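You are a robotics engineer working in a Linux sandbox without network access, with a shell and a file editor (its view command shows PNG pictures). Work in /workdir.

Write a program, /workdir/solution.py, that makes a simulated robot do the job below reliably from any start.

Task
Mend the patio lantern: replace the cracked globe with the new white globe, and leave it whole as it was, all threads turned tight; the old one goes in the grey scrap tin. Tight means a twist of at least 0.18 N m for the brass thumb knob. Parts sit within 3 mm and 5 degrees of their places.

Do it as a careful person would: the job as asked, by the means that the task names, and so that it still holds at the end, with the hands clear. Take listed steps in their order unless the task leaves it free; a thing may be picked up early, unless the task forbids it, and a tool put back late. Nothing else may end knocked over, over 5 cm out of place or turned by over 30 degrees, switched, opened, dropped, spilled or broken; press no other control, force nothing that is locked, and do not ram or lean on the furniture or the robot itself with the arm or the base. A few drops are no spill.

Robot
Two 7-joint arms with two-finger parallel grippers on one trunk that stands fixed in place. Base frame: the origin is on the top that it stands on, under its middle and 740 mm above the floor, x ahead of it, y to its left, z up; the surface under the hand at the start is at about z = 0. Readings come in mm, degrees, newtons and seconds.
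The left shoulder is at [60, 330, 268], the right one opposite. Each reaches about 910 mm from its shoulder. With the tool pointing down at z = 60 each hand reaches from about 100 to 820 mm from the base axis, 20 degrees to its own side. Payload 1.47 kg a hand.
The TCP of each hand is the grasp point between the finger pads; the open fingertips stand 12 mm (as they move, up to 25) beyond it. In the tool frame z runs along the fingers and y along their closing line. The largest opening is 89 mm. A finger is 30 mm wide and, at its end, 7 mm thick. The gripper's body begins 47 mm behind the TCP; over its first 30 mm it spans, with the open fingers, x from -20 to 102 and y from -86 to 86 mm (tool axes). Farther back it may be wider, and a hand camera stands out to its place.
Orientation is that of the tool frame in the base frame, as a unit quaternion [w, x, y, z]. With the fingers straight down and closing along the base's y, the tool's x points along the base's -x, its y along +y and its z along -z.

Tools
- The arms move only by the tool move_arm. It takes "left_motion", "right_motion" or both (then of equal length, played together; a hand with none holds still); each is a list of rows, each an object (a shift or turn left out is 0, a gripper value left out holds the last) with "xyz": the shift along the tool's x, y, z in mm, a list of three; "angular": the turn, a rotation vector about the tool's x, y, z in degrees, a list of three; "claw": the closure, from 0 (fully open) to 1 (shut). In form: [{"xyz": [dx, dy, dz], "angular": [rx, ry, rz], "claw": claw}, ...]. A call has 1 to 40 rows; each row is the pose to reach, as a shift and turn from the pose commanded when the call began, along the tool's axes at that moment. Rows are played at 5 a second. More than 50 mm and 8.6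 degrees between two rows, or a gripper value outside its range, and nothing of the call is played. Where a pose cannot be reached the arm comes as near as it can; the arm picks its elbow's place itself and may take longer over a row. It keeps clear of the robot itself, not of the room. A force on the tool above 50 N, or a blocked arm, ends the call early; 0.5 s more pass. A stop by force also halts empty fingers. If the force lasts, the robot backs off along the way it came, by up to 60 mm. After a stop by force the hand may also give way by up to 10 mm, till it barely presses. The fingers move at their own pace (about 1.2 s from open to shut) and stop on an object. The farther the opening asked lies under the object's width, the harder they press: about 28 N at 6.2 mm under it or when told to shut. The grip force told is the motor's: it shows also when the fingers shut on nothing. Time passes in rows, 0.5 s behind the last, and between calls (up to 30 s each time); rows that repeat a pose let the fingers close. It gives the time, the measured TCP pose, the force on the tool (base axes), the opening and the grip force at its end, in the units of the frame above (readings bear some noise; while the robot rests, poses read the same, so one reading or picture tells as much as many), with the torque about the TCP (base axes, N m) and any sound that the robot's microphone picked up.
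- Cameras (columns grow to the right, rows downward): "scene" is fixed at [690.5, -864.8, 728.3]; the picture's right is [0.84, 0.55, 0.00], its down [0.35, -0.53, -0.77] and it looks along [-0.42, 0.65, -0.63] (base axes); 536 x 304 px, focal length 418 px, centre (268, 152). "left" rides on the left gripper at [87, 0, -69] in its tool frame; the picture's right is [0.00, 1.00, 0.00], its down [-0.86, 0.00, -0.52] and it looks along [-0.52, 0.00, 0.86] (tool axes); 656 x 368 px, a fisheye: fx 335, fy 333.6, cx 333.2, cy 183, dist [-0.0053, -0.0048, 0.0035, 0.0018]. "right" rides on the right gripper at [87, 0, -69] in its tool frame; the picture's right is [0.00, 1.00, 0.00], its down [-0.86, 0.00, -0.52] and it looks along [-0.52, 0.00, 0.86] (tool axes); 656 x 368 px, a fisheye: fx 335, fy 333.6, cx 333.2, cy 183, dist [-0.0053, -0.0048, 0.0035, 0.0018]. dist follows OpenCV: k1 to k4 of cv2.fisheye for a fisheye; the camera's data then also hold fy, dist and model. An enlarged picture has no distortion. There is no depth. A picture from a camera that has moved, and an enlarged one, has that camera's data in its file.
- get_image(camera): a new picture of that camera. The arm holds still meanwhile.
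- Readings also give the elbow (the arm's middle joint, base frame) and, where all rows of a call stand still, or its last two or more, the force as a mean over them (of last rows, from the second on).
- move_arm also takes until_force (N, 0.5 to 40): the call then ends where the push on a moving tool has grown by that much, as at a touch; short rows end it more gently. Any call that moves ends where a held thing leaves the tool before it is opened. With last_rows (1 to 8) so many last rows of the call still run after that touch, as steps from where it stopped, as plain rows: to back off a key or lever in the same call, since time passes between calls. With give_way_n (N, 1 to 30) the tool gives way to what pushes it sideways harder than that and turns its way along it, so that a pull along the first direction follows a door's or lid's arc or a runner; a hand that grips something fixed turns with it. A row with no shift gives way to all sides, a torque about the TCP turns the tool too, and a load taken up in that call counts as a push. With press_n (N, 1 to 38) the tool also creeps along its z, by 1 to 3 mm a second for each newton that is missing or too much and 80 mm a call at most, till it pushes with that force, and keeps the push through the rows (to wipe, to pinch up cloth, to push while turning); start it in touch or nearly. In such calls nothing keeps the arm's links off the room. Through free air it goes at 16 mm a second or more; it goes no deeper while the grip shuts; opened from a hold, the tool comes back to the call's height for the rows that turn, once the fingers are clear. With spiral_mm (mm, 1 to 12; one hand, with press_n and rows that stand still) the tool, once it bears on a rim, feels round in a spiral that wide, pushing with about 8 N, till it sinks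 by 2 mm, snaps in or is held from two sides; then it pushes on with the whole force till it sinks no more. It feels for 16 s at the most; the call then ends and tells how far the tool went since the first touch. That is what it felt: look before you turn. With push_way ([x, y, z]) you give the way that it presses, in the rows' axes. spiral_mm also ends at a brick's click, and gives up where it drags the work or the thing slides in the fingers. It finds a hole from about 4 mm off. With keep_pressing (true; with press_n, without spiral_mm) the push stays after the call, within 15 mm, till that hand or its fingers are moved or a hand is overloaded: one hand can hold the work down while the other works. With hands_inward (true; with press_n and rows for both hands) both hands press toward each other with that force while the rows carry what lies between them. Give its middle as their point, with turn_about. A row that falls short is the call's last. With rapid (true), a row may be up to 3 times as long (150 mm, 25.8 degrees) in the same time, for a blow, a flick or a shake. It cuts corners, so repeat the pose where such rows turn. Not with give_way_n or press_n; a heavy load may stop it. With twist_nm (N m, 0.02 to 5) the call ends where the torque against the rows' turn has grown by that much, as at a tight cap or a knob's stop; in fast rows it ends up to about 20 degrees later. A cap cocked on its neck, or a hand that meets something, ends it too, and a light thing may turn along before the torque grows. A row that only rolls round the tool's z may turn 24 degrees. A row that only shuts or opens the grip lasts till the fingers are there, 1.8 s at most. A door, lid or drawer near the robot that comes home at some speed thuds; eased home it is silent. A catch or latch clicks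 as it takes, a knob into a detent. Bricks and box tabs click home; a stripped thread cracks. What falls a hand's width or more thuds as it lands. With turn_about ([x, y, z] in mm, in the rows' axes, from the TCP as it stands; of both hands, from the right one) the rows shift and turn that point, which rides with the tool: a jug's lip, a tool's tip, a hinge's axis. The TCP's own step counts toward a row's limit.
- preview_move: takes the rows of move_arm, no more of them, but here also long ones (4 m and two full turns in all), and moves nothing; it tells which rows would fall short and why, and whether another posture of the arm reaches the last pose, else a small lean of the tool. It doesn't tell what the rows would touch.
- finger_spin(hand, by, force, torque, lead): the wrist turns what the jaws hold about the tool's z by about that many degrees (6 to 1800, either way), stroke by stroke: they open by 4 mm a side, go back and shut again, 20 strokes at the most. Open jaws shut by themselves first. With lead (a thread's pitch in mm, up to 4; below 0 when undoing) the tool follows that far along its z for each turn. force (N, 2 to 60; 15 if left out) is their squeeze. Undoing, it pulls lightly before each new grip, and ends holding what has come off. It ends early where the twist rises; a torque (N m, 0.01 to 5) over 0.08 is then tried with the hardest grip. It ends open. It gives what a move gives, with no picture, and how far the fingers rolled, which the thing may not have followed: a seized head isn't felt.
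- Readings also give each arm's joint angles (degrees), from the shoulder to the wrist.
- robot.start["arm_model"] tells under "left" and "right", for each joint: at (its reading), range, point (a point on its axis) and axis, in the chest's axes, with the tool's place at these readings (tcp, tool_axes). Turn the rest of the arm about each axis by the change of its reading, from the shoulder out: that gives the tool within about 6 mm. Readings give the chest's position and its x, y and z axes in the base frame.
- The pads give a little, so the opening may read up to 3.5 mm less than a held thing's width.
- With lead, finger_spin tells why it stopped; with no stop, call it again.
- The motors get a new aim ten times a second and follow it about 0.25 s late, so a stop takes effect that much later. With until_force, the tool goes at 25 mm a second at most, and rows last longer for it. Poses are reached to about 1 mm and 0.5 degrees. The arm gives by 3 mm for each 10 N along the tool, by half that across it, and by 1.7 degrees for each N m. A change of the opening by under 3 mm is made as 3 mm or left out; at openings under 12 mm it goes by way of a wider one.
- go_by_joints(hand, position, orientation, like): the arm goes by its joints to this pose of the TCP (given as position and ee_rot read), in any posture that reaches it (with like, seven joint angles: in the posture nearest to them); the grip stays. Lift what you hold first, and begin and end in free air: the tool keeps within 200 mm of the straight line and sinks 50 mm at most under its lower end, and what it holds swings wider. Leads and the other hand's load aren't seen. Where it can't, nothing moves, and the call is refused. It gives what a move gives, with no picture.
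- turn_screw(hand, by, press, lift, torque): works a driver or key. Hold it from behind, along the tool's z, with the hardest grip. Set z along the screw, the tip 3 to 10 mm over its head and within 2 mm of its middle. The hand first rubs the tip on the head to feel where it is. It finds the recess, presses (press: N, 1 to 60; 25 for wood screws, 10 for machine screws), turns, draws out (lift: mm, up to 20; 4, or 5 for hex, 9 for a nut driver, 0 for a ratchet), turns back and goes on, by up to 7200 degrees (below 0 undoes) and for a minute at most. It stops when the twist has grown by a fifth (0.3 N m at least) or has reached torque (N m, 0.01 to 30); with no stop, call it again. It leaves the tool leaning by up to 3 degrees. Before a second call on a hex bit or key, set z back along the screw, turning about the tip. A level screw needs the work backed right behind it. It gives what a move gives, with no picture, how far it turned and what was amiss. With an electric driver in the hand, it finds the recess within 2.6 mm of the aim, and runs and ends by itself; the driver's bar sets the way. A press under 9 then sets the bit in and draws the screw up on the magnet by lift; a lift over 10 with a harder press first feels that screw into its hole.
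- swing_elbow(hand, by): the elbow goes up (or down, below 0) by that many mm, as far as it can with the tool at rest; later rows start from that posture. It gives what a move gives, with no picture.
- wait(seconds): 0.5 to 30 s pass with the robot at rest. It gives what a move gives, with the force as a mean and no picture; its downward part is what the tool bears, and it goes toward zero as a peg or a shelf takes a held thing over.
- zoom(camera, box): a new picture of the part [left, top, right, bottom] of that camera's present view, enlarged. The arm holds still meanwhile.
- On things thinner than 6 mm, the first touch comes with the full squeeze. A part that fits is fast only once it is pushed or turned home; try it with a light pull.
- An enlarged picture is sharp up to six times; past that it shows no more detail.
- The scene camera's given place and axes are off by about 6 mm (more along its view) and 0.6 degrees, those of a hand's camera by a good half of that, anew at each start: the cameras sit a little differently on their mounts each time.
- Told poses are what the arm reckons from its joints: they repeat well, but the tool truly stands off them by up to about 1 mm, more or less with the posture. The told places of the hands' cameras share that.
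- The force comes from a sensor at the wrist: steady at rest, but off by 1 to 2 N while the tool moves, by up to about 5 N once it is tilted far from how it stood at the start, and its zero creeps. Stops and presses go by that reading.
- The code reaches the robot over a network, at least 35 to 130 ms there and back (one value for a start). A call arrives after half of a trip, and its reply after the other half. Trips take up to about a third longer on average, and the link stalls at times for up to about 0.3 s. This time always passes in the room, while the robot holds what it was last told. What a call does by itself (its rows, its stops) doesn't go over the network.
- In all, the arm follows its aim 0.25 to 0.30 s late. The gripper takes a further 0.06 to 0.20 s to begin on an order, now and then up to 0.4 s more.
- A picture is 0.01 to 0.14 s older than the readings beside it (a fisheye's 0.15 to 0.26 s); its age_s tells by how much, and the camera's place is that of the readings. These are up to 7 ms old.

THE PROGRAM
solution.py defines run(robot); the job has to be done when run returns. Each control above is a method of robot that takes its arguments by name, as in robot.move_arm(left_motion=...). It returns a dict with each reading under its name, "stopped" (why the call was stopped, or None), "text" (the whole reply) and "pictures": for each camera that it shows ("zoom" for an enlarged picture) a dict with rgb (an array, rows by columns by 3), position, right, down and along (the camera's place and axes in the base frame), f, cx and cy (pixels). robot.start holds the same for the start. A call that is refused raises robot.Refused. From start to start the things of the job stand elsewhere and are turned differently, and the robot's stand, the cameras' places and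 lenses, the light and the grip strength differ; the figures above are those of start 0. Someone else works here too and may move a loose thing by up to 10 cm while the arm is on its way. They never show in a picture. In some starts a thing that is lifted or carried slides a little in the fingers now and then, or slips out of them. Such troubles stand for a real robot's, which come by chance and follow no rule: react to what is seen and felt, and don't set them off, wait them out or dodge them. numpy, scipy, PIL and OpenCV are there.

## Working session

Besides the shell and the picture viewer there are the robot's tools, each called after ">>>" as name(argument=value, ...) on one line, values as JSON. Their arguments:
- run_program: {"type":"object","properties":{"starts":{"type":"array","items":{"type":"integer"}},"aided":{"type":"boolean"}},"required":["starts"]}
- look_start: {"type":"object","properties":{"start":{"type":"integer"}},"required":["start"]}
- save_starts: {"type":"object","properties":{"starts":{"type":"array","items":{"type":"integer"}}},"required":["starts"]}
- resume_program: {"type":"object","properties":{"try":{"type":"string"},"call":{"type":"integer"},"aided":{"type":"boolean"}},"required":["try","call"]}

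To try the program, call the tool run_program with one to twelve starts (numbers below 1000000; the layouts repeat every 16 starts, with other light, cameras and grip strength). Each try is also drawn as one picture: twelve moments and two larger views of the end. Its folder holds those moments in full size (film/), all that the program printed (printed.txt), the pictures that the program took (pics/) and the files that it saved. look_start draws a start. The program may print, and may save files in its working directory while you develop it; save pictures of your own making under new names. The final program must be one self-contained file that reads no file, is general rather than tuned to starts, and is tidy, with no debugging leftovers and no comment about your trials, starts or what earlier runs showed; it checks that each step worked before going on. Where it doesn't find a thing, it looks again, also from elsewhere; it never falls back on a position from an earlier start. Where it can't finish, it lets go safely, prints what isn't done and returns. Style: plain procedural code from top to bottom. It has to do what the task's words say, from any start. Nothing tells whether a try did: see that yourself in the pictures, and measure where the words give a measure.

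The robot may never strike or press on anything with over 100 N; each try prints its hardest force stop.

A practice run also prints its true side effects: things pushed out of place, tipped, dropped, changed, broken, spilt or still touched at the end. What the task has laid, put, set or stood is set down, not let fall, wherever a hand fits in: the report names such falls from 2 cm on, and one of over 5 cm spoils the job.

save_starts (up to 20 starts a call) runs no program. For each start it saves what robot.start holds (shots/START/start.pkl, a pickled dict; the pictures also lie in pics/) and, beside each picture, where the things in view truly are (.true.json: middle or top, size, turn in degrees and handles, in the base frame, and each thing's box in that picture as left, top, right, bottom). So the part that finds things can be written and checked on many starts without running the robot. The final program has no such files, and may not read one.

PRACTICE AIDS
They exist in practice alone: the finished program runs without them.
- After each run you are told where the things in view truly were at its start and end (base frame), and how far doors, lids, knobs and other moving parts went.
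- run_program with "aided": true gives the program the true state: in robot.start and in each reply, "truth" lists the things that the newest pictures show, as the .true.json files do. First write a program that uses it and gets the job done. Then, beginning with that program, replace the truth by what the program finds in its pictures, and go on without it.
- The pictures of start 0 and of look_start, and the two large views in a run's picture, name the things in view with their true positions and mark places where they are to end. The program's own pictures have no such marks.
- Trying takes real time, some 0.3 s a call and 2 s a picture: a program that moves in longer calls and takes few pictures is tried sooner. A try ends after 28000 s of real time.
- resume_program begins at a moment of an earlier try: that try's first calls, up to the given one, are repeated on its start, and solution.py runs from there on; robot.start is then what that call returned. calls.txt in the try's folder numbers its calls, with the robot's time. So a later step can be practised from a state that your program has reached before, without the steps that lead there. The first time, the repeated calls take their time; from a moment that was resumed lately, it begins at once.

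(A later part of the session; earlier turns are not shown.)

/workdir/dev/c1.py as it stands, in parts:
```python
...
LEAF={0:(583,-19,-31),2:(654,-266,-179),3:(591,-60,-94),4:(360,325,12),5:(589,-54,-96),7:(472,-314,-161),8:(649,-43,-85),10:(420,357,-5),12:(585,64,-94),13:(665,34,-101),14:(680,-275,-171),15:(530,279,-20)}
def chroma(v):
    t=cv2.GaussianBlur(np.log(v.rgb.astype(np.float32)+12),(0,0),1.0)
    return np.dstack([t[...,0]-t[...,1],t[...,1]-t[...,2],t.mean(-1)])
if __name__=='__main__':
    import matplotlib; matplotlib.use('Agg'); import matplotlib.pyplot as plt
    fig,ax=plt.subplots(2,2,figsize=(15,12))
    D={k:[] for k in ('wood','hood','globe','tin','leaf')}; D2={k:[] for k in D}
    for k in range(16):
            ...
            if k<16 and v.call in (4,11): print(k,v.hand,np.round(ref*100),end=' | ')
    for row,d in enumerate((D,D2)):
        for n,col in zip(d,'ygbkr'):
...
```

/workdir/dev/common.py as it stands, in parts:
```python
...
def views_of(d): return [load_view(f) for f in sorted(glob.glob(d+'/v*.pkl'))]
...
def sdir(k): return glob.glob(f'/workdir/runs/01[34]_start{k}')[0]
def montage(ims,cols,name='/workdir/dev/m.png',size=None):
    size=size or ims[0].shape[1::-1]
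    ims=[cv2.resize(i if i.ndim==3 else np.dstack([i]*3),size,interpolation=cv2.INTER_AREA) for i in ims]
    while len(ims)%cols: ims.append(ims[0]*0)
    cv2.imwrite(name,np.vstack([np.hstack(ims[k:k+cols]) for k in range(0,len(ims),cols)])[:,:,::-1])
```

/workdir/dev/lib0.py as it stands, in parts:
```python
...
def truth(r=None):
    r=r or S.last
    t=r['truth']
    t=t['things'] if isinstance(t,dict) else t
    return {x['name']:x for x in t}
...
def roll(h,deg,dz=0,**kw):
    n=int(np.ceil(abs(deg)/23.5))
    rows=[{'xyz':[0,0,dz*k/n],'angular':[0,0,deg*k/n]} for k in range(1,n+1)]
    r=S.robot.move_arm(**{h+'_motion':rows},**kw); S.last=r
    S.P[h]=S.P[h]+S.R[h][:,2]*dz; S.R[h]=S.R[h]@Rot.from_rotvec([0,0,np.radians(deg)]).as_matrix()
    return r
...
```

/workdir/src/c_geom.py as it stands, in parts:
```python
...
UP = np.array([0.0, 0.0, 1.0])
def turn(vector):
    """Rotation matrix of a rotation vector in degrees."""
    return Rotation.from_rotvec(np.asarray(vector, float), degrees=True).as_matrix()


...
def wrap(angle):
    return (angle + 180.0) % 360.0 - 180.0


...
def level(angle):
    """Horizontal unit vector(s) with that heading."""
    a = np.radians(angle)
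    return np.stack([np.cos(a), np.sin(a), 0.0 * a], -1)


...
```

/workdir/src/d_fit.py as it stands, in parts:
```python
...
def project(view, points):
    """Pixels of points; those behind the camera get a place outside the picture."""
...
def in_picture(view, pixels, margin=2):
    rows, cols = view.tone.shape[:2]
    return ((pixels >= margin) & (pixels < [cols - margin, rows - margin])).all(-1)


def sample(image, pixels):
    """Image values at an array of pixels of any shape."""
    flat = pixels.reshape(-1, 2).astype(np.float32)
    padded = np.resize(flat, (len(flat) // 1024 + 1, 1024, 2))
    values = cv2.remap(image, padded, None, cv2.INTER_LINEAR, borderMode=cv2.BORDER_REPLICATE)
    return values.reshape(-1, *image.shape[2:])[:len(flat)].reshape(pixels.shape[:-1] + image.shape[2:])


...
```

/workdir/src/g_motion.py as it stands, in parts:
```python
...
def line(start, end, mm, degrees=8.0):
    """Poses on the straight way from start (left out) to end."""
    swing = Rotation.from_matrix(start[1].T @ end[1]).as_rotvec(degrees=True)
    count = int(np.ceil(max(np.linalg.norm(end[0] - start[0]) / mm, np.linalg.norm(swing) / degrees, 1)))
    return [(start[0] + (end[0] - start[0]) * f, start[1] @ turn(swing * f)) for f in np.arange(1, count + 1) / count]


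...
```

```bash
cd /workdir && python3 - <<'E'
s=open('dev/c1.py').read()
s=s.replace("    import matplotlib; matplotlib.use('Agg'); import matplotlib.pyplot as plt\n    fig,ax=plt.subplots(2,2,figsize=(15,12))\n","")
s=s[:s.index("    for row,d in")]+'''    ims=[]
    for d in (D,D2):
        for j,(lo,hi) in ((1,(-1.2,1.2)),(2,(2.5,5.8) if d is D else (-2,1.3))):
            im=np.full((480,600,3),255,np.uint8)
            for x in np.arange(-1.2,1.21,.2): cv2.line(im,(int((x+1.2)*250),0),(int((x+1.2)*250),480),(120,120,120) if abs(x)<.01 else (220,220,220))
            for y in np.arange(-2,6,.2): yy=int(480-(y-lo)/(hi-lo)*480); cv2.line(im,(0,yy),(600,yy),(120,120,120) if abs(y)<.01 else (220,220,220))
            for n,col in zip(d,[(230,150,0),(0,160,0),(0,0,255),(0,0,0),(255,0,0)]):
                for a in d[n]: cv2.circle(im,(int((a[0]+1.2)*250),int(480-(a[j]-lo)/(hi-lo)*480)),1,col,-1)
            ims.append(im)
    montage(ims,2)
'''
open('dev/c1.py','w').write(s)
E
python3 dev/c1.py 2>&1 | tail -5 | cut -c1-1500
```

```text
0 left [ 34.  39. 495.] | 0 right [ 28.  35. 485.] | 1 left [ 31.  36. 490.] | 1 right [ 34.  46. 473.] | 2 left [ 39.  44. 462.] | 2 right [ 36.  44. 464.] | 3 left [ 35.  44. 475.] | 3 right [ 22.  32. 498.] | 4 left [ 29.  34. 497.] | 4 right [ 33.  42. 466.] | 5 left [ 36.  44. 486.] | 5 right [ 28.  33. 489.] | 6 left [ 41.  49. 447.] | 6 right [ 37.  46. 463.] | 7 left [ 39.  51. 467.] | 7 right [ 39.  48. 476.] | 8 left [ 39.  44. 469.] | 8 right [ 25.  34. 502.] | 9 left [ 33.  33. 486.] | 9 right [ 31.  34. 482.] | 10 left [ 32.  35. 489.] | 10 right [ 36.  42. 474.] | 11 left [ 39.  51. 472.] | 11 right [ 35.  46. 459.] | 12 left [ 34.  44. 470.] | 12 right [ 23.  31. 501.] | 13 left [ 32.  39. 470.] | 13 right [ 24.  30. 505.]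 | 14 left [ 43.  54. 462.] | 14 right [ 37.  47. 461.] | 15 left [ 28.  33. 473.] | 15 right [ 30.  40. 477.] | 
```

View /workdir/dev/m.png

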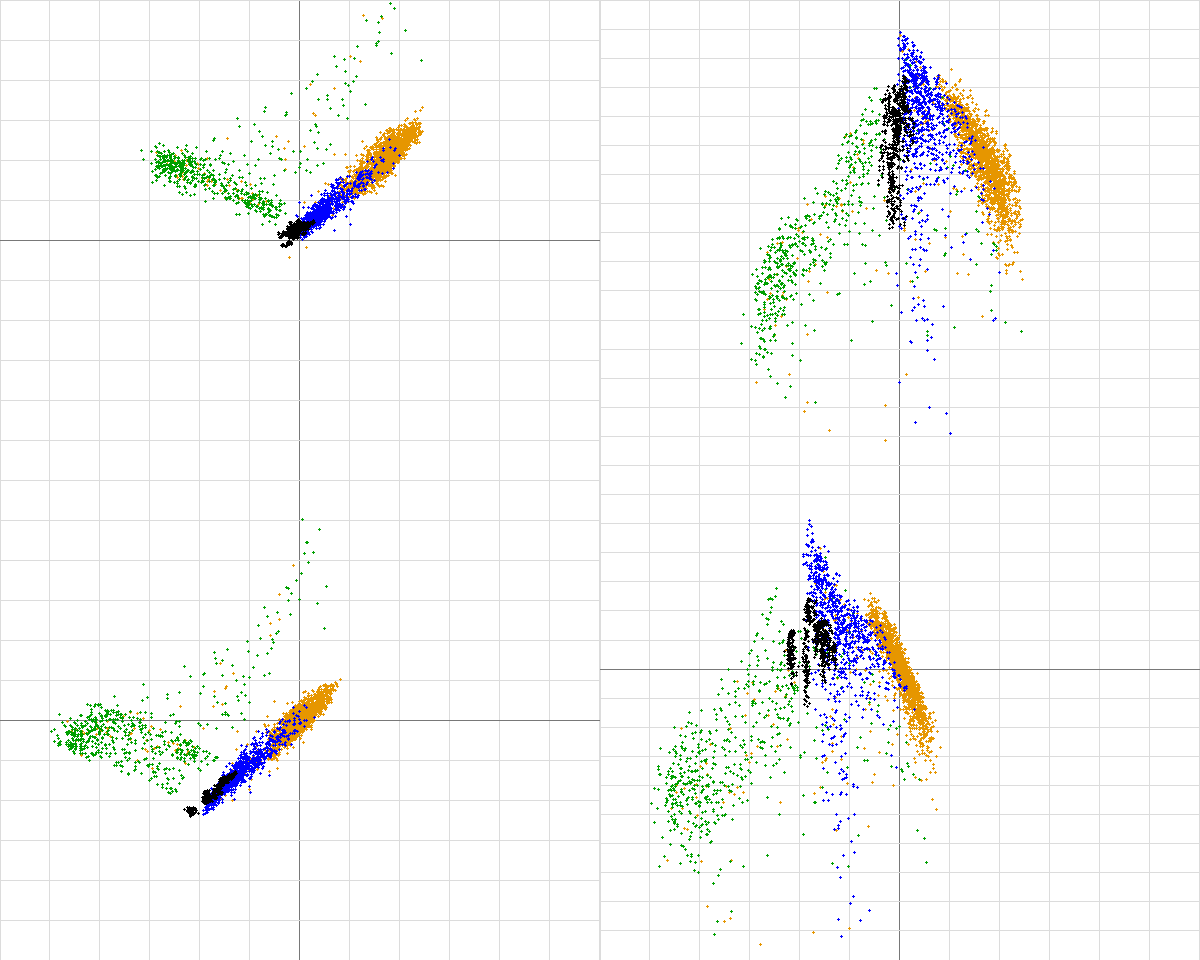

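```bash
cd /workdir && cat > dev/c2.py <<'E'
exec(open('/workdir/dev/c1.py').read().split("if __name__")[0])
def poly(im,v,P,col,s):
    P=np.array(P,float); Q=np.vstack([np.linspace(a,b,12) for a,b in zip(P,np.roll(P,-1,0))])
    cv2.polylines(im,[np.round(((project(v,Q)+.5)*s-.5)*8).astype(np.int32)],True,col,1,cv2.LINE_AA,3)
ims=[]
for k,i in ((0,1),(12,4),(12,1),(4,6),(2,6),(2,4)):
    v=views_of(sdir(k))[i]; x,y,yaw=LEAF[k]; R=turn([0,0,yaw]); s=1.5
    im=cv2.resize(v.rgb,None,fx=s,fy=s,interpolation=cv2.INTER_CUBIC)
    W=lambda P:np.array(P,float)@R.T+[x,y,0]
    poly(im,v,W([(-210,-96,0),(210,-96,0),(210,39,265),(-210,39,265)]),(255,0,255),s)
    poly(im,v,W([(-168,-96,2),(168,-96,2),(168,96,2),(-168,96,2)]),(0,0,255),s)
    ims.append(im)
montage(ims,2)
E
python3 dev/c2.py
```

```text
(no output)
```

View /workdir/dev/m.png

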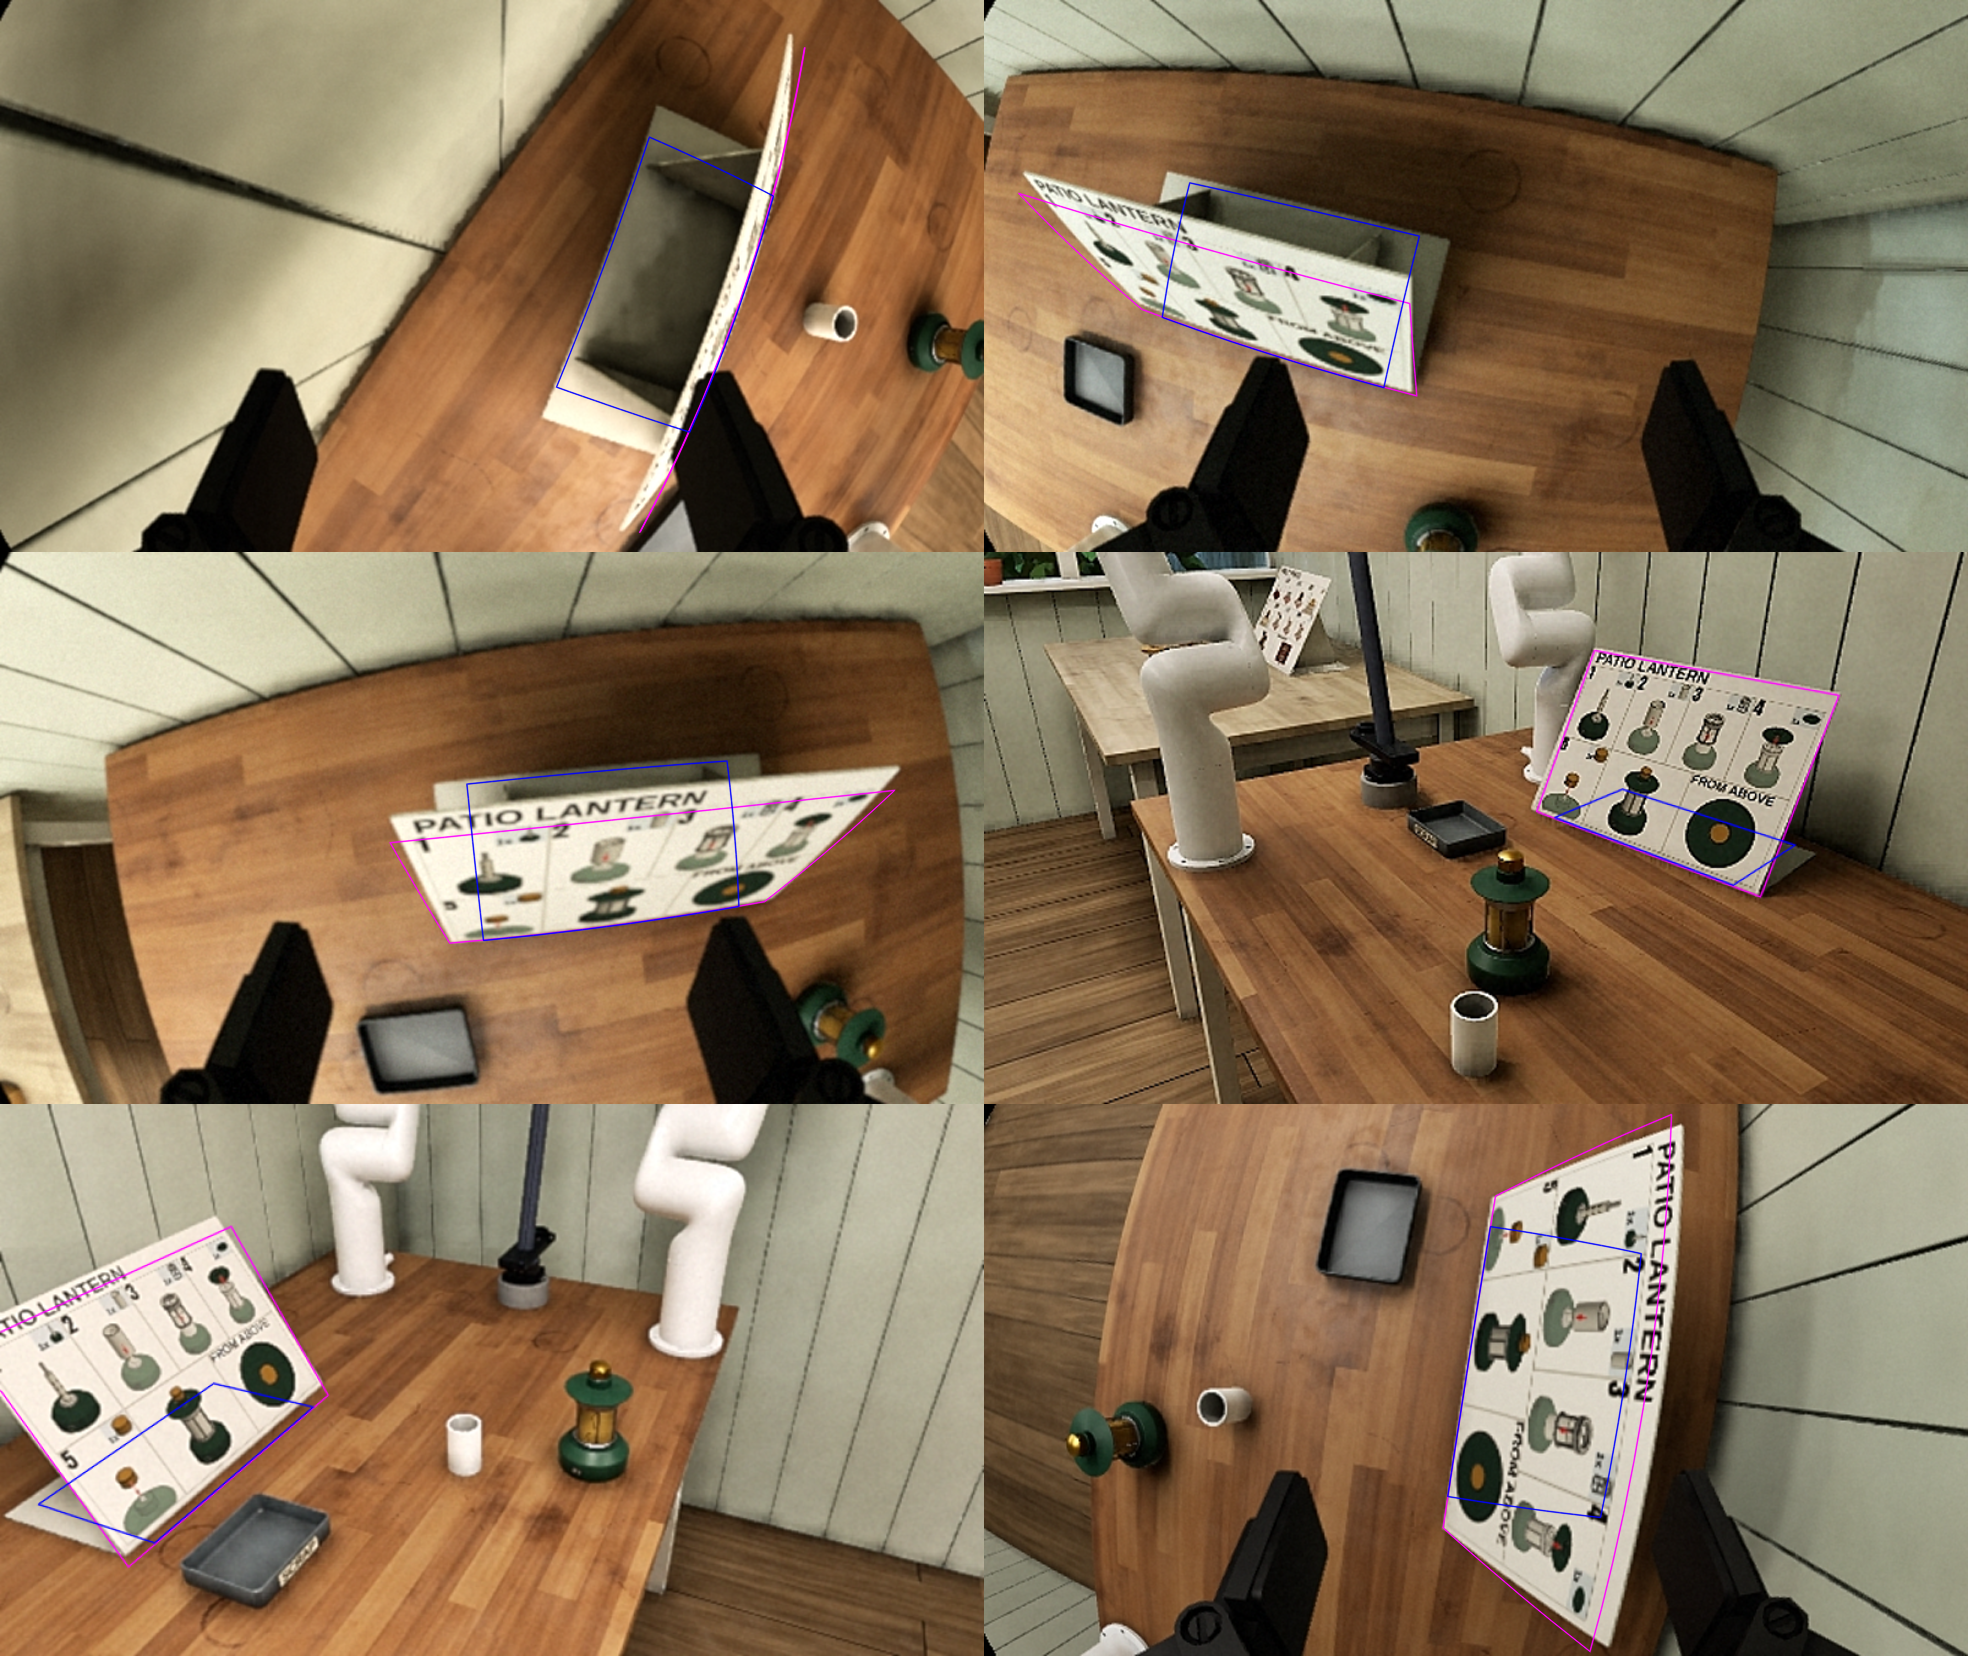

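```bash
cd /workdir && cat > dev/c3.py <<'E'
exec(open('/workdir/dev/c1.py').read().split("if __name__")[0])
for k in range(16):
    V=views_of(sdir(k)); T=V[0].truth['lantern scrap']; yaw=T['yaw']; out=[]
    for a in (0,90,180,270):
        n=level(float(yaw+a)); t=np.cross(UP,n); best=[]
        cols=max(np.array([60,330,0])@n,np.array([60,-330,0])@n)
        for d in np.arange(cols+100,cols+1100,5.):
            s=np.arange(-900,1200,3.); prof=[]
            for v in V:
                P=n*d+t*s[None,:,None]+UP*np.arange(-200,500,25.)[:,None,None]
                if (n*d-v.at)@n<50: continue
                u=project(v,P); c=sample(chroma(v),u); ok=in_picture(v,u)&(c[...,0]<0.08)&(c[...,2]>3.8)
                g=c[...,2]-cv2.blur(c[...,2],(15,1)); g=np.clip(g,-.15,.15)
                prof.append((g*ok).sum(0)/np.maximum(ok.sum(0),6))
            prof=np.array(prof)
            if len(prof)>1: best.append((((prof.sum(0)**2).sum()-(prof**2).sum()),d))
        if best:
            sc,d=max(best)
            if sc>1.5: out.append('dir %4d: col dist %4d (%.1f)'%(wrap(yaw+a),d-cols,sc))
    print(k,' | '.join(out))
E
sed -i 's/c=sample(chroma(v),u)/c=sample(v.c,u)/; s/    V=views_of(sdir(k)); T/    V=views_of(sdir(k)); [setattr(v,"c",chroma(v)) for v in V]; T/' dev/c3.py; time python3 dev/c3.py
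```

```text
0 dir  -45: col dist  315 (1.8) | dir   45: col dist  390 (6.4) | dir  135: col dist  100 (2.3)
1 dir    0: col dist  750 (1.8) | dir   90: col dist  185 (7.7)
2 dir -180: col dist  110 (2.5) | dir  -90: col dist  305 (2.6) | dir    0: col dist  670 (2.4)
3 dir  -90: col dist  615 (2.0) | dir    0: col dist  805 (4.5)
4 dir   90: col dist  180 (4.7) | dir -180: col dist  100 (2.6)
5 dir  -90: col dist  650 (3.6) | dir    0: col dist  810 (5.1)
6 dir -180: col dist  105 (2.8) | dir  -90: col dist  185 (3.8) | dir    0: col dist  670 (2.1)
7 dir -180: col dist  115 (2.9) | dir  -90: col dist  185 (6.7) | dir    0: col dist  640 (1.8)
8 dir  -90: col dist  740 (3.1) | dir    0: col dist  630 (2.7)
9 dir   90: col dist  190 (3.1) | dir -180: col dist  100 (2.3)
10 dir   90: col dist  180 (4.0) | dir -180: col dist  100 (2.1)
11 dir -180: col dist  115 (3.3) | dir  -90: col dist  185 (5.4) | dir    0: col dist  645 (2.3)
12 dir  -90: col dist  110 (1.6) | dir    0: col dist  930 (2.8) | dir -180: col dist  100 (1.6)
13 dir  -90: col dist  745 (4.4) | dir    0: col dist  800 (4.4) | dir   90: col dist  585 (1.7)
14 dir -180: col dist  105 (2.1) | dir  -90: col dist  180 (4.2) | dir    0: col dist  680 (2.5)
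15 dir   90: col dist  185 (3.3) | dir -180: col dist  110 (1.6)
real	2m0.212s
user	2m0.301s
sys	0m0.076s
```

```bash
cd /workdir && cat > src/e_survey.py <<'E'

# ---------------------------------------------------------------- finding things in wide views
# Space is free wherever any view sees wood through it; a thing is a known shape that fills the rest.

CELL = 6.0
GRID = np.stack(np.meshgrid(np.arange(-400, 1200, CELL), np.arange(-900, 900, CELL), indexing="ij"), -1)
HEIGHTS = (0, 20, 45, 65, 125, 180, 240)


def warmth(view):
    """A picture that is 1 on wood, 0 on white, grey and black, and -1 on green."""
    on_wood = np.interp(view.tone.mean(-1), [4.5, 5.45], [0.36, 0.12]).astype(np.float32)
    return np.clip((view.tone[..., 0] - view.tone[..., 1]) / on_wood, -1.0, 1.0)


def carve(views):
    """For each height, maps of what is free, solid, green and bright."""
    layers = []
    for view in views:
        warm, light = warmth(view), view.tone.mean(-1)
        lit = np.clip((light - 3.2) / 0.3, 0.0, 1.0)
        bright = np.clip((light - np.median(light[warm > 0.5] if (warm > 0.5).any() else light)) / 0.4, 0.0, 1.0)
        layers.append(np.dstack([np.clip((warm - 0.45) / 0.3, 0, 1), np.clip(-warm / 0.4, 0, 1), bright, np.ones_like(lit)]) * lit[..., None])
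    maps = {name: {} for name in ("free", "solid", "green", "bright")}
    for z in HEIGHTS:
        points = np.dstack([GRID, np.full(GRID.shape[:2], z)])
        pixels = [project(view, points) for view in views]
        seen = np.array([sample(layer, p) * in_picture(view, p, 6)[..., None] for view, layer, p in zip(views, layers, pixels)])
        count = seen[..., 3].sum(0)
        maps["free"][z] = seen[..., 0].max(0)
        maps["solid"][z] = (1.0 - maps["free"][z]) * np.minimum(count / 2, 1.0)
        maps["green"][z], maps["bright"][z] = (seen[..., k].sum(0) / np.maximum(count, 2.0) for k in (1, 2))
    return maps


def ring(radius, *heights):
    return [(*(radius * level(angle)[:2]), z) for z in heights for angle in np.arange(0.0, 360.0, 30.0)]


def frame(x, y, *heights):
    """Points along the sides of a rectangle."""
    along = np.linspace(-1, 1, 7)
    sides = [(f * x, s * y) for f in along for s in (-1, 1)] + [(s * x, f * y) for f in along[1:-1] for s in (-1, 1)]
    return [(*point, z) for z in heights for point in sides]


def on_board(xs, ahead, *heights):
    """Points on the leaflet's leaning board, or that far in front of it."""
    return [(x, -96 + z * 0.577 - ahead, z) for z in heights for x in xs]


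# For each thing: the turns to try, the least score, and cues (map, points, power).
TEMPLATES = {
    "lantern": ([0], 0.2, [("green", ring(30, 125) + ring(32, 20), 1), ("solid", ring(32, 20, 125), 2), ("free", ring(64, 20, 125), 2)]),
    "new globe": ([0], 0.1, [("solid", ring(12, 20, 45, 65), 2), ("free", ring(38, 20, 45, 65) + ring(8, 125), 3), ("bright", ring(18, 65), 0.5)]),
    "tin": (range(0, 180, 5), 0.4, [("solid", frame(62, 47, 20) + frame(30, 20, 0), 4), ("free", frame(82, 67, 20) + frame(30, 20, 125), 2)]),
    "leaflet": (range(0, 360, 3), 0.15, [
        ("solid", on_board(range(-200, 201, 50), -6, 0, 65, 125, 180, 240) + frame(195, 80, 0), 8),
        ("free", frame(224, 110, 0) + on_board((-226, 226), 0, 20, 65, 125, 180, 240) + on_board(range(-200, 201, 50), 16, 0, 20, 240), 1)]),
}


def match(maps, name, allowed):
    """The best place and turn of a thing among the allowed cells, or None."""
    yaws, least, cues = TEMPLATES[name]
    pad = 48
    padded = {kind: {z: np.pad(layer, pad) for z, layer in maps[kind].items()} for kind, _, _ in cues}
    rows, cols = allowed.shape
    best, found = least, None
    for yaw in yaws:
        score = allowed.astype(np.float32)
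        for kind, points, power in cues:
            cells = np.round((np.array(points) @ turn([0, 0, yaw]).T)[:, :2] / CELL).astype(int) + pad
            total = sum(padded[kind][point[2]][i:i + rows, j:j + cols] for point, (i, j) in zip(points, cells))
            score *= (total / len(points)) ** power
        if score.max() > best:
            best = score.max()
            peak = GRID[np.unravel_index(score.argmax(), score.shape)]
            weight = np.maximum(score - 0.8 * best, 0) * (np.linalg.norm(GRID - peak, axis=-1) < 20)
            found = np.append((GRID * weight[..., None]).sum((0, 1)) / weight.sum(), 0.0), float(yaw), float(best)
    return found


def cells_within(point, radius):
    return np.linalg.norm(GRID - point[:2], axis=-1) < radius
E
cat > dev/s1.py <<'E'
exec(open('/workdir/dev/c1.py').read().split("if __name__")[0])
for n in TEMPLATES: TEMPLATES[n]=(TEMPLATES[n][0],0.001,TEMPLATES[n][2])
ims=[]
for k in map(int,sys.argv[1:] or range(16)):
    V=views_of(sdir(k)); T=V[-1].truth; t0=time.time(); maps=carve(V); t1=time.time()
    allowed=(cells_within(np.array([60,330]),950)|cells_within(np.array([60,-330]),950))&~cells_within(np.array([60,330]),80)&~cells_within(np.array([60,-330]),80)&~cells_within(np.zeros(2),60)
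    out=''
    for n,tr,yaw in (('lantern',T['lantern base']['centre'],0),('new globe',T['new white globe']['centre'],0),('tin',T['lantern scrap']['top'],T['lantern scrap']['yaw']),('leaflet',LEAF.get(k,(0,0,0)),LEAF.get(k,(0,0,0))[2])):
        p,y,s=match(maps,n,allowed); s2=match(maps,n,allowed&~cells_within(p,100 if n!='leaflet' else 200)); s2=s2[2] if s2 else 0
        dy=wrap(y-yaw) if n=='leaflet' else wrap(2*(y-yaw))/2
        out+='%s %4.0f %4.0f %4.0f s%.2f/%.2f | '%(n[:5],p[0]-tr[0],p[1]-tr[1],dy,s,s2)
    print('%2d'%k,out,'%.1f %.1f'%(t1-t0,time.time()-t1))
    ims.append((np.dstack([maps['solid'][0],maps['solid'][45],maps['solid'][180]])[::-1,::-1]*255).astype(np.uint8))
montage(ims,4,size=(450,400))
E
python3 dev/s1.py
```

```text
 0 lante   -2   10    0 s0.39/0.04 | new g -107  256    0 s0.43/0.35 | tin    3    3    0 s0.97/0.35 | leafl  -46  548  -14 s0.38/0.37 |  0.4 0.8
 1 lante    2   -2    0 s0.26/0.05 | new g    4    0    0 s0.51/0.33 | tin   -1   -4    0 s0.99/0.28 | leafl  681  327  -18 s0.54/0.38 |  0.4 0.7
 2 lante   -3   -0    0 s0.34/0.05 | new g    2   -3    0 s0.60/0.34 | tin    3   -6    0 s0.82/0.18 | leafl -234 -334    2 s0.29/0.24 |  0.4 0.8
 3 lante    2   10    0 s0.39/0.05 | new g    2    4    0 s0.65/0.30 | tin   -1    3    0 s0.91/0.15 | leafl -379 -715  -86 s0.23/0.22 |  0.3 0.8
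 4 lante    3   -3    0 s0.44/0.05 | new g -476  452    0 s0.43/0.31 | tin   -3    1    0 s0.90/0.15 | leafl   18  269  -12 s0.39/0.33 |  0.3 0.7
 5 lante    1    0    0 s0.45/0.05 | new g   -1   -2    0 s0.60/0.36 | tin    1   -1    0 s0.88/0.26 | leafl    6   -2    0 s0.27/0.18 |  0.4 0.8
 6 lante   -2    6    0 s0.36/0.05 | new g    2   -0    0 s0.75/0.34 | tin    3   -0    0 s0.96/0.16 | leafl  454 -589 -180 s0.41/0.22 |  0.4 0.8
 7 lante   -0   -6    0 s0.22/0.05 | new g    4   -4    0 s0.40/0.29 | tin    2   -3    0 s0.95/0.15 | leafl -699  468 -109 s0.24/0.23 |  0.4 0.8
 8 lante   -0    0    0 s0.49/0.05 | new g  258  -44    0 s0.24/0.22 | tin   -2   -6    0 s0.95/0.32 | leafl  211  534 -170 s0.08/0.07 |  0.4 0.8
 9 lante   -2   -2    0 s0.40/0.06 | new g   -1   -3    0 s0.54/0.27 | tin   -2   -5   -5 s0.69/0.20 | leafl  529  602    0 s0.30/0.24 |  0.4 0.8
10 lante   -1    2    0 s0.35/0.04 | new g   -1   -0    0 s0.75/0.38 | tin    1   -1    0 s0.95/0.31 | leafl -186  233    5 s0.27/0.23 |  0.4 0.8
11 lante    1   -3    0 s0.57/0.05 | new g   -2   -1    0 s0.87/0.32 | tin   -1   -3    0 s1.00/0.12 | leafl  636 -379  177 s0.42/0.29 |  0.4 0.8
12 lante    6    4    0 s0.35/0.07 | new g -252  421    0 s0.30/0.30 | tin    5    4    0 s0.59/0.21 | leafl   11    5    1 s0.38/0.26 |  0.4 0.8
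13 lante   -1    1    0 s0.45/0.06 | new g   -1   -1    0 s0.65/0.31 | tin   -2    3    0 s0.97/0.20 | leafl    4   -1    2 s0.66/0.24 |  0.4 0.8
14 lante   -2   -1    0 s0.32/0.05 | new g    2   -1    0 s0.64/0.32 | tin   -1   -6    0 s0.97/0.12 | leafl -149 -325   -9 s0.30/0.28 |  0.4 0.8
15 lante    3    2    0 s0.36/0.07 | new g -279  386    0 s0.32/0.24 | tin   -1    9    0 s0.46/0.32 | leafl  302  360   20 s0.27/0.15 |  0.4 0.8
```

View /workdir/dev/m.png

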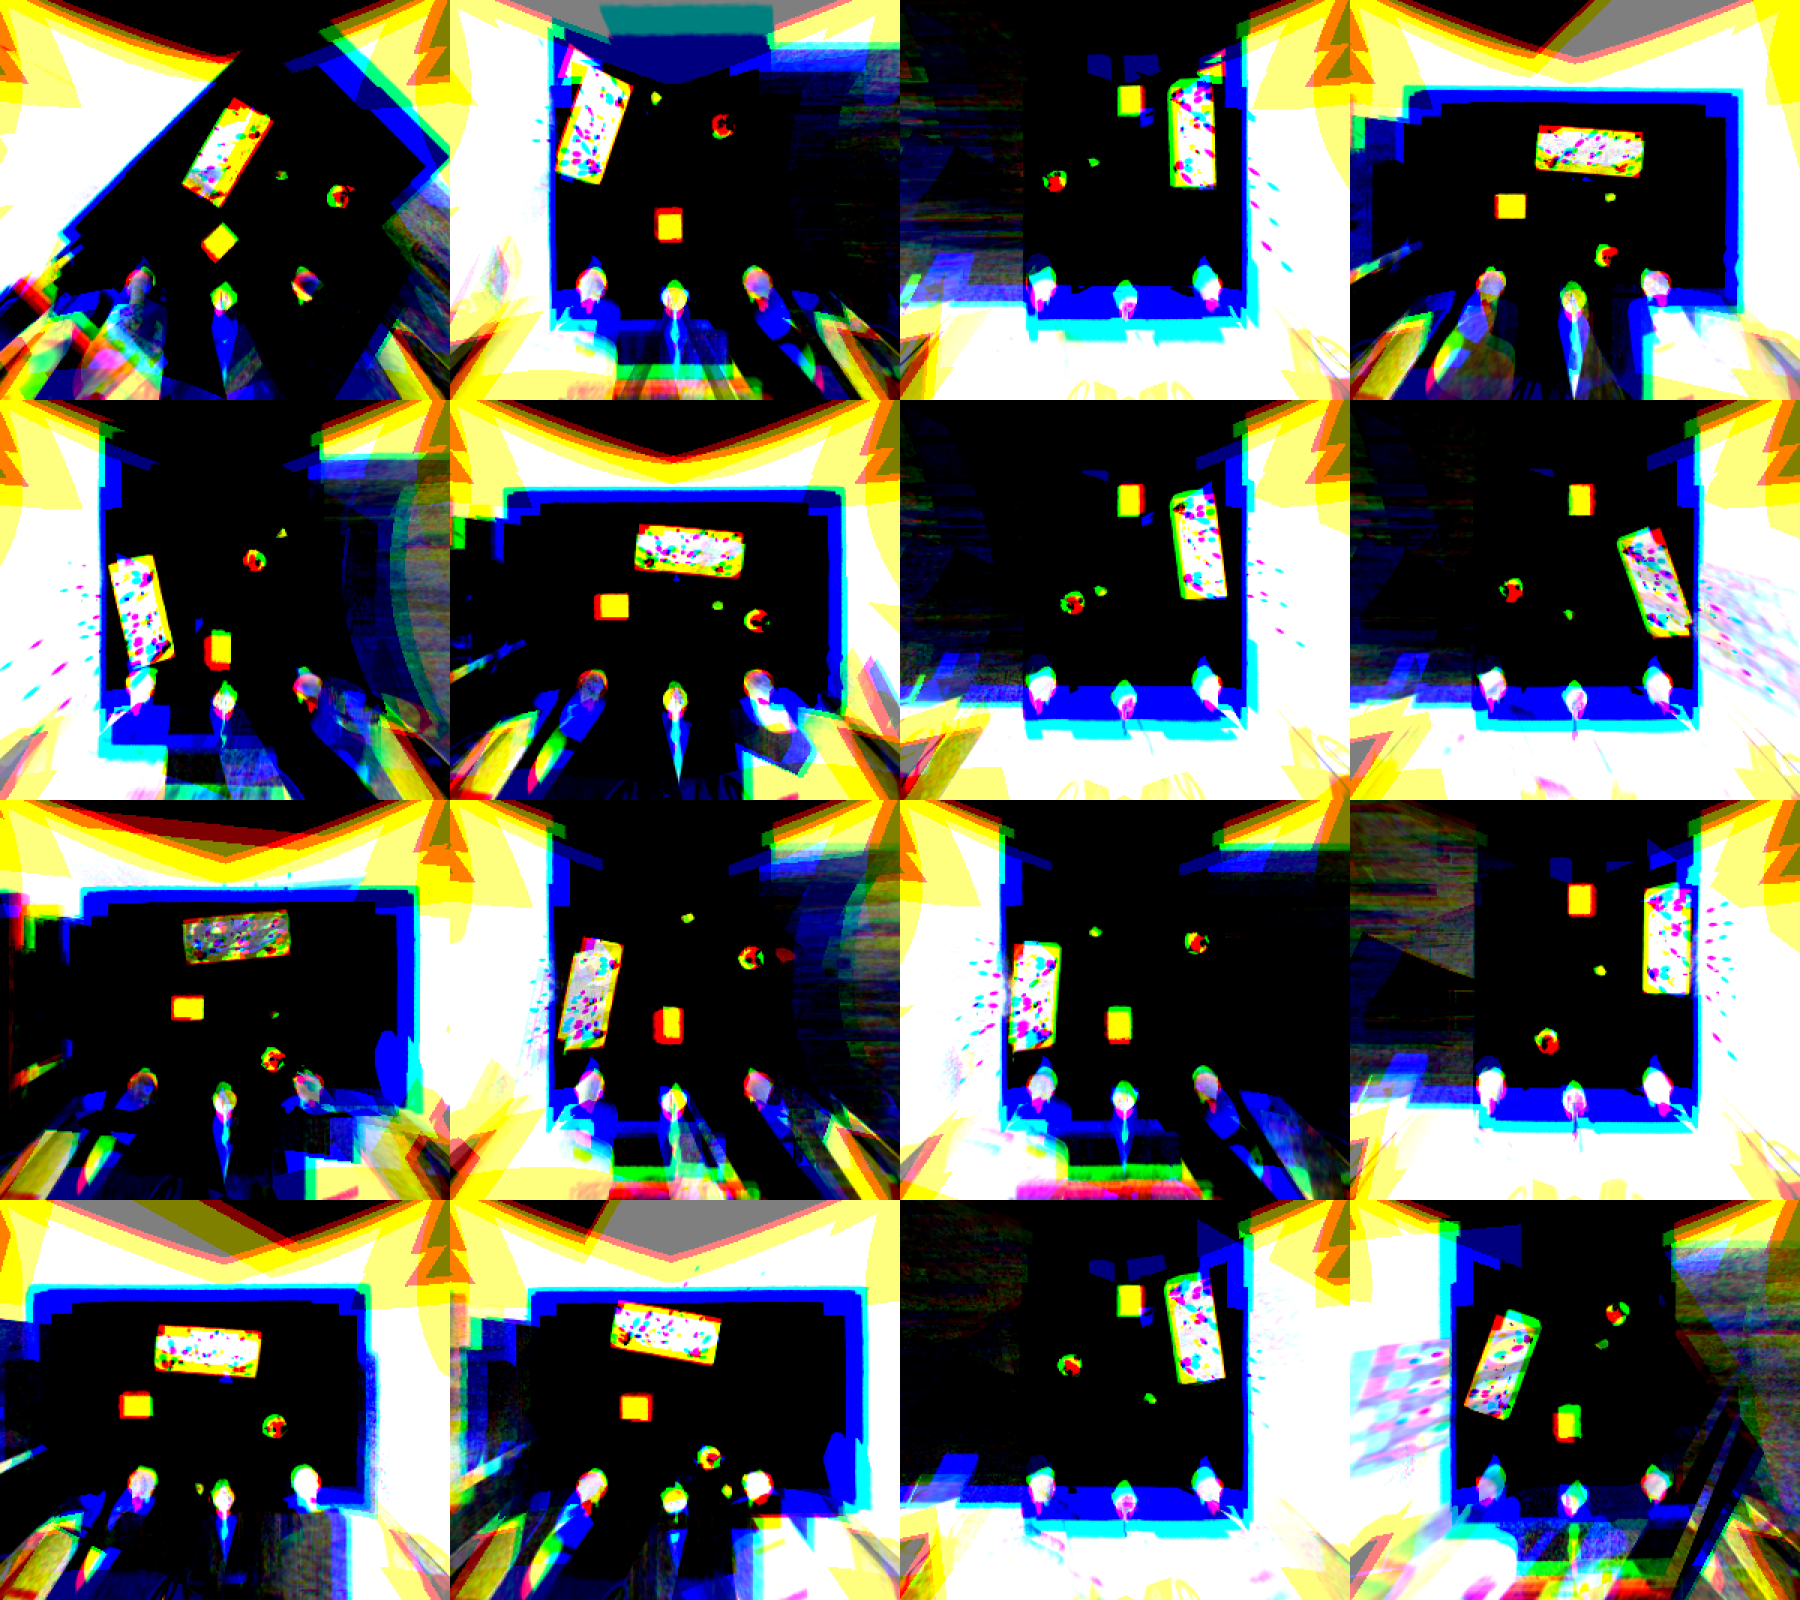

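```bash
cd /workdir && python3 - <<'E'
s=open('src/e_survey.py').read()
a=s.index('def warmth'); b=s.index('    maps = {name')
s=s[:a]+'''def colour_layers(view):
    """Pictures, from 0 to 1, of what is wood, green, brighter than wood, and not black."""
    light = view.tone.mean(-1)
    warmth = (view.tone[..., 0] - view.tone[..., 1]) / np.interp(light, [4.5, 5.25], [0.36, 0.2])
    _, patches, facts, _ = cv2.connectedComponentsWithStats((warmth > 0.55).astype(np.uint8))
    wood = (patches > 0) & (facts[patches, cv2.CC_STAT_AREA] > 800)
    bright = (light - np.median(light[wood] if wood.any() else light)) / 0.4
    layers = [cv2.blur(cv2.erode(wood.astype(np.float32), np.ones((3, 3))), (3, 3)), -warmth / 0.4, bright, (light - 3.2) / 0.3]
    layers = np.clip(np.dstack(layers), 0.0, 1.0).astype(np.float32)
    return layers * layers[..., 3:]


def carve(views):
    """For each height, maps of what is free, solid, green and bright."""
    layers = [colour_layers(view) for view in views]
'''+s[b:]
s=s.replace('("free", ring(38, 20, 45, 65) + ring(8, 125), 3)','("free", ring(40, 20, 45, 65) + ring(52, 0) + ring(8, 125), 5)')
s=s.replace("frame(195, 80, 0), 8)","frame(195, 80, 0), 4)").replace("16, 0, 20, 240), 1)","16, 0, 20, 240) + on_board((-226, 226), -120, 0), 2)")
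open('src/e_survey.py','w').write(s)
E
sed -i 's/maps=carve(V)/maps=carve(V[:6])/' dev/s1.py; python3 dev/s1.py
```

```text
 0 lante   -1    7    0 s0.65/0.04 | new g   -3   -0    0 s0.59/0.33 | tin   -1    0    0 s0.73/0.37 | leafl    1   -5    1 s0.74/0.14 |  0.4 0.8
 1 lante    5    1    0 s0.68/0.05 | new g    2    1    0 s0.84/0.22 | tin    2   -1    0 s0.96/0.31 | leafl  687  316  -18 s0.42/0.14 |  0.3 0.8
 2 lante    4   -3    0 s0.58/0.05 | new g    4   -0    0 s0.69/0.14 | tin    4   -1    0 s0.91/0.19 | leafl    6   -2   -1 s0.54/0.14 |  0.3 0.8
 3 lante    1    4    0 s0.57/0.04 | new g   -2    4    0 s0.83/0.10 | tin   -0    3    0 s0.84/0.19 | leafl    1   -0   -2 s0.71/0.11 |  0.3 0.8
 4 lante   -1    4    0 s0.80/0.05 | new g    2    3    0 s0.74/0.24 | tin   -3    1    5 s0.69/0.11 | leafl   -2    3    0 s0.53/0.14 |  0.3 0.8
 5 lante    1    1    0 s0.50/0.03 | new g   -1   -1    0 s0.81/0.10 | tin    1   -1    0 s0.88/0.23 | leafl    2   -4    0 s0.76/0.10 |  0.3 0.8
 6 lante    1    0    0 s0.64/0.05 | new g    5    2    0 s0.73/0.17 | tin    5    1    0 s0.97/0.15 | leafl  616 -291 -174 s0.54/0.15 |  0.3 0.9
 7 lante    1   -2    0 s0.53/0.05 | new g    1    2    0 s0.81/0.11 | tin    0   -1    0 s0.95/0.13 | leafl   -1   -2    2 s0.61/0.14 |  0.3 0.8
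 8 lante   -1    0    0 s0.59/0.04 | new g   -7   -0    0 s0.35/0.13 | tin   -2   -5    0 s0.81/0.44 | leafl    1   -6    1 s0.68/0.10 |  0.3 0.8
 9 lante   -2    1    0 s0.52/0.05 | new g    0   -2    0 s0.74/0.25 | tin   -2    1    0 s0.97/0.16 | leafl  427  332  -12 s0.63/0.12 |  0.3 0.8
10 lante    0    3    0 s0.66/0.04 | new g    1   -1    0 s0.87/0.20 | tin   -0    0    0 s0.91/0.40 | leafl   -1   -1   -1 s0.50/0.11 |  0.3 0.7
11 lante   -1   -4    0 s0.77/0.05 | new g   -1   -1    0 s0.85/0.11 | tin   -1   -5    0 s0.95/0.12 | leafl  637 -374    0 s0.47/0.11 |  0.3 0.8
12 lante    7    4    0 s0.57/0.05 | new g    4   -0    0 s0.54/0.10 | tin    8   -0    0 s0.94/0.19 | leafl    6   -1    1 s0.67/0.09 |  0.3 0.8
13 lante   -1    0    0 s0.61/0.06 | new g   -0   -0    0 s0.67/0.10 | tin   -3    0    0 s0.78/0.26 | leafl   -0    1    2 s0.69/0.13 |  0.3 0.8
14 lante    1   -1    0 s0.67/0.05 | new g    4   -3    0 s0.79/0.08 | tin    4   -2    0 s0.94/0.23 | leafl   -1   -7 -180 s0.46/0.14 |  0.3 0.7
15 lante   10   -1    0 s0.59/0.06 | new g    9   -2    0 s0.80/0.08 | tin    8    0    0 s0.95/0.14 | leafl   10   -0   -1 s0.75/0.14 |  0.3 0.8
```

```bash
cd /workdir && python3 - <<'E'
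s=open('src/e_survey.py').read()
s=s.replace("on_board((-226, 226), -120, 0), 2)]),","on_board((-226, 226), -120, 0), 2),\n        (\"green\", on_board((105, 165), 0, 45, 65), 0.3)]),")
open('src/e_survey.py','w').write(s)
s=open('dev/s1.py').read()
s=s.replace("s2=s2[2] if s2 else 0","w=s2[0][:2].round() if s2 else 0; s2=s2[2] if s2 else 0").replace("s%.2f/%.2f | '%(n[:5],p[0]-tr[0],p[1]-tr[1],dy,s,s2)","s%.2f/%.2f %s| '%(n[:5],p[0]-tr[0],p[1]-tr[1],dy,s,s2,w if s2>.2 else '')")
open('dev/s1.py','w').write(s)
E
python3 dev/s1.py | cut -c1-230
```

```text
 0 lante   -1    7    0 s0.65/0.04 | new g   -3   -0    0 s0.59/0.33 [-219. -533.]| tin   -1    0    0 s0.73/0.37 [ 82. 732.]| leafl   -1   -4    1 s0.60/0.07 |  0.3 0.8
 1 lante    5    1    0 s0.68/0.05 | new g    2    1    0 s0.84/0.22 [ -59. -432.]| tin    2   -1    0 s0.96/0.31 [943. 406.]| leafl  684  318  -18 s0.42/0.05 |  0.3 0.8
 2 lante    4   -3    0 s0.58/0.05 | new g    4   -0    0 s0.69/0.14 | tin    4   -1    0 s0.91/0.19 | leafl    9   -3   -1 s0.54/0.06 |  0.3 0.8
 3 lante    1    4    0 s0.57/0.04 | new g   -2    4    0 s0.83/0.10 | tin   -0    3    0 s0.84/0.19 | leafl    1    1   -2 s0.70/0.06 |  0.3 0.8
 4 lante   -1    4    0 s0.80/0.05 | new g    2    3    0 s0.74/0.24 [ -67. -438.]| tin   -3    1    5 s0.69/0.11 | leafl   -4    3    0 s0.53/0.05 |  0.3 0.8
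 5 lante    1    1    0 s0.50/0.03 | new g   -1   -1    0 s0.81/0.10 | tin    1   -1    0 s0.88/0.23 [-243.  530.]| leafl    2   -1    0 s0.74/0.03 |  0.3 0.8
 6 lante    1    0    0 s0.64/0.05 | new g    5    2    0 s0.73/0.17 | tin    5    1    0 s0.97/0.15 | leafl  619 -291 -174 s0.53/0.07 |  0.3 0.8
 7 lante    1   -2    0 s0.53/0.05 | new g    1    2    0 s0.81/0.11 | tin    0   -1    0 s0.95/0.13 | leafl    1   -1    2 s0.59/0.06 |  0.3 0.8
 8 lante   -1    0    0 s0.59/0.04 | new g   -7   -0    0 s0.35/0.13 | tin   -2   -5    0 s0.81/0.44 [772. 744.]| leafl    0   -5    1 s0.66/0.04 |  0.3 0.8
 9 lante   -2    1    0 s0.52/0.05 | new g    0   -2    0 s0.74/0.25 [-198. -529.]| tin   -2    1    0 s0.97/0.16 | leafl  427  332  -12 s0.63/0.06 |  0.3 0.8
10 lante    0    3    0 s0.66/0.04 | new g    1   -1    0 s0.87/0.20 [ -64. -432.]| tin   -0    0    0 s0.91/0.40 [-295.  271.]| leafl   -2   -1   -1 s0.50/0.05 |  0.3 0.8
11 lante   -1   -4    0 s0.77/0.05 | new g   -1   -1    0 s0.85/0.11 | tin   -1   -5    0 s0.95/0.12 | leafl  639 -370  177 s0.42/0.05 |  0.3 0.8
12 lante    7    4    0 s0.57/0.05 | new g    4   -0    0 s0.54/0.10 | tin    8   -0    0 s0.94/0.19 | leafl    5    2    1 s0.65/0.04 |  0.3 0.8
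13 lante   -1    0    0 s0.61/0.06 | new g   -0   -0    0 s0.67/0.10 | tin   -3    0    0 s0.78/0.26 [-264.  552.]| leafl   -1    2   -1 s0.69/0.04 |  0.3 0.8
14 lante    1   -1    0 s0.67/0.05 | new g    4   -3    0 s0.79/0.08 | tin    4   -2    0 s0.94/0.23 [ 933. -380.]| leafl    4   -4    0 s0.38/0.05 |  0.3 0.9
15 lante   10   -1    0 s0.59/0.06 | new g    9   -2    0 s0.80/0.08 | tin    8    0    0 s0.95/0.14 | leafl   10   -0   -1 s0.74/0.08 |  0.3 0.8
```

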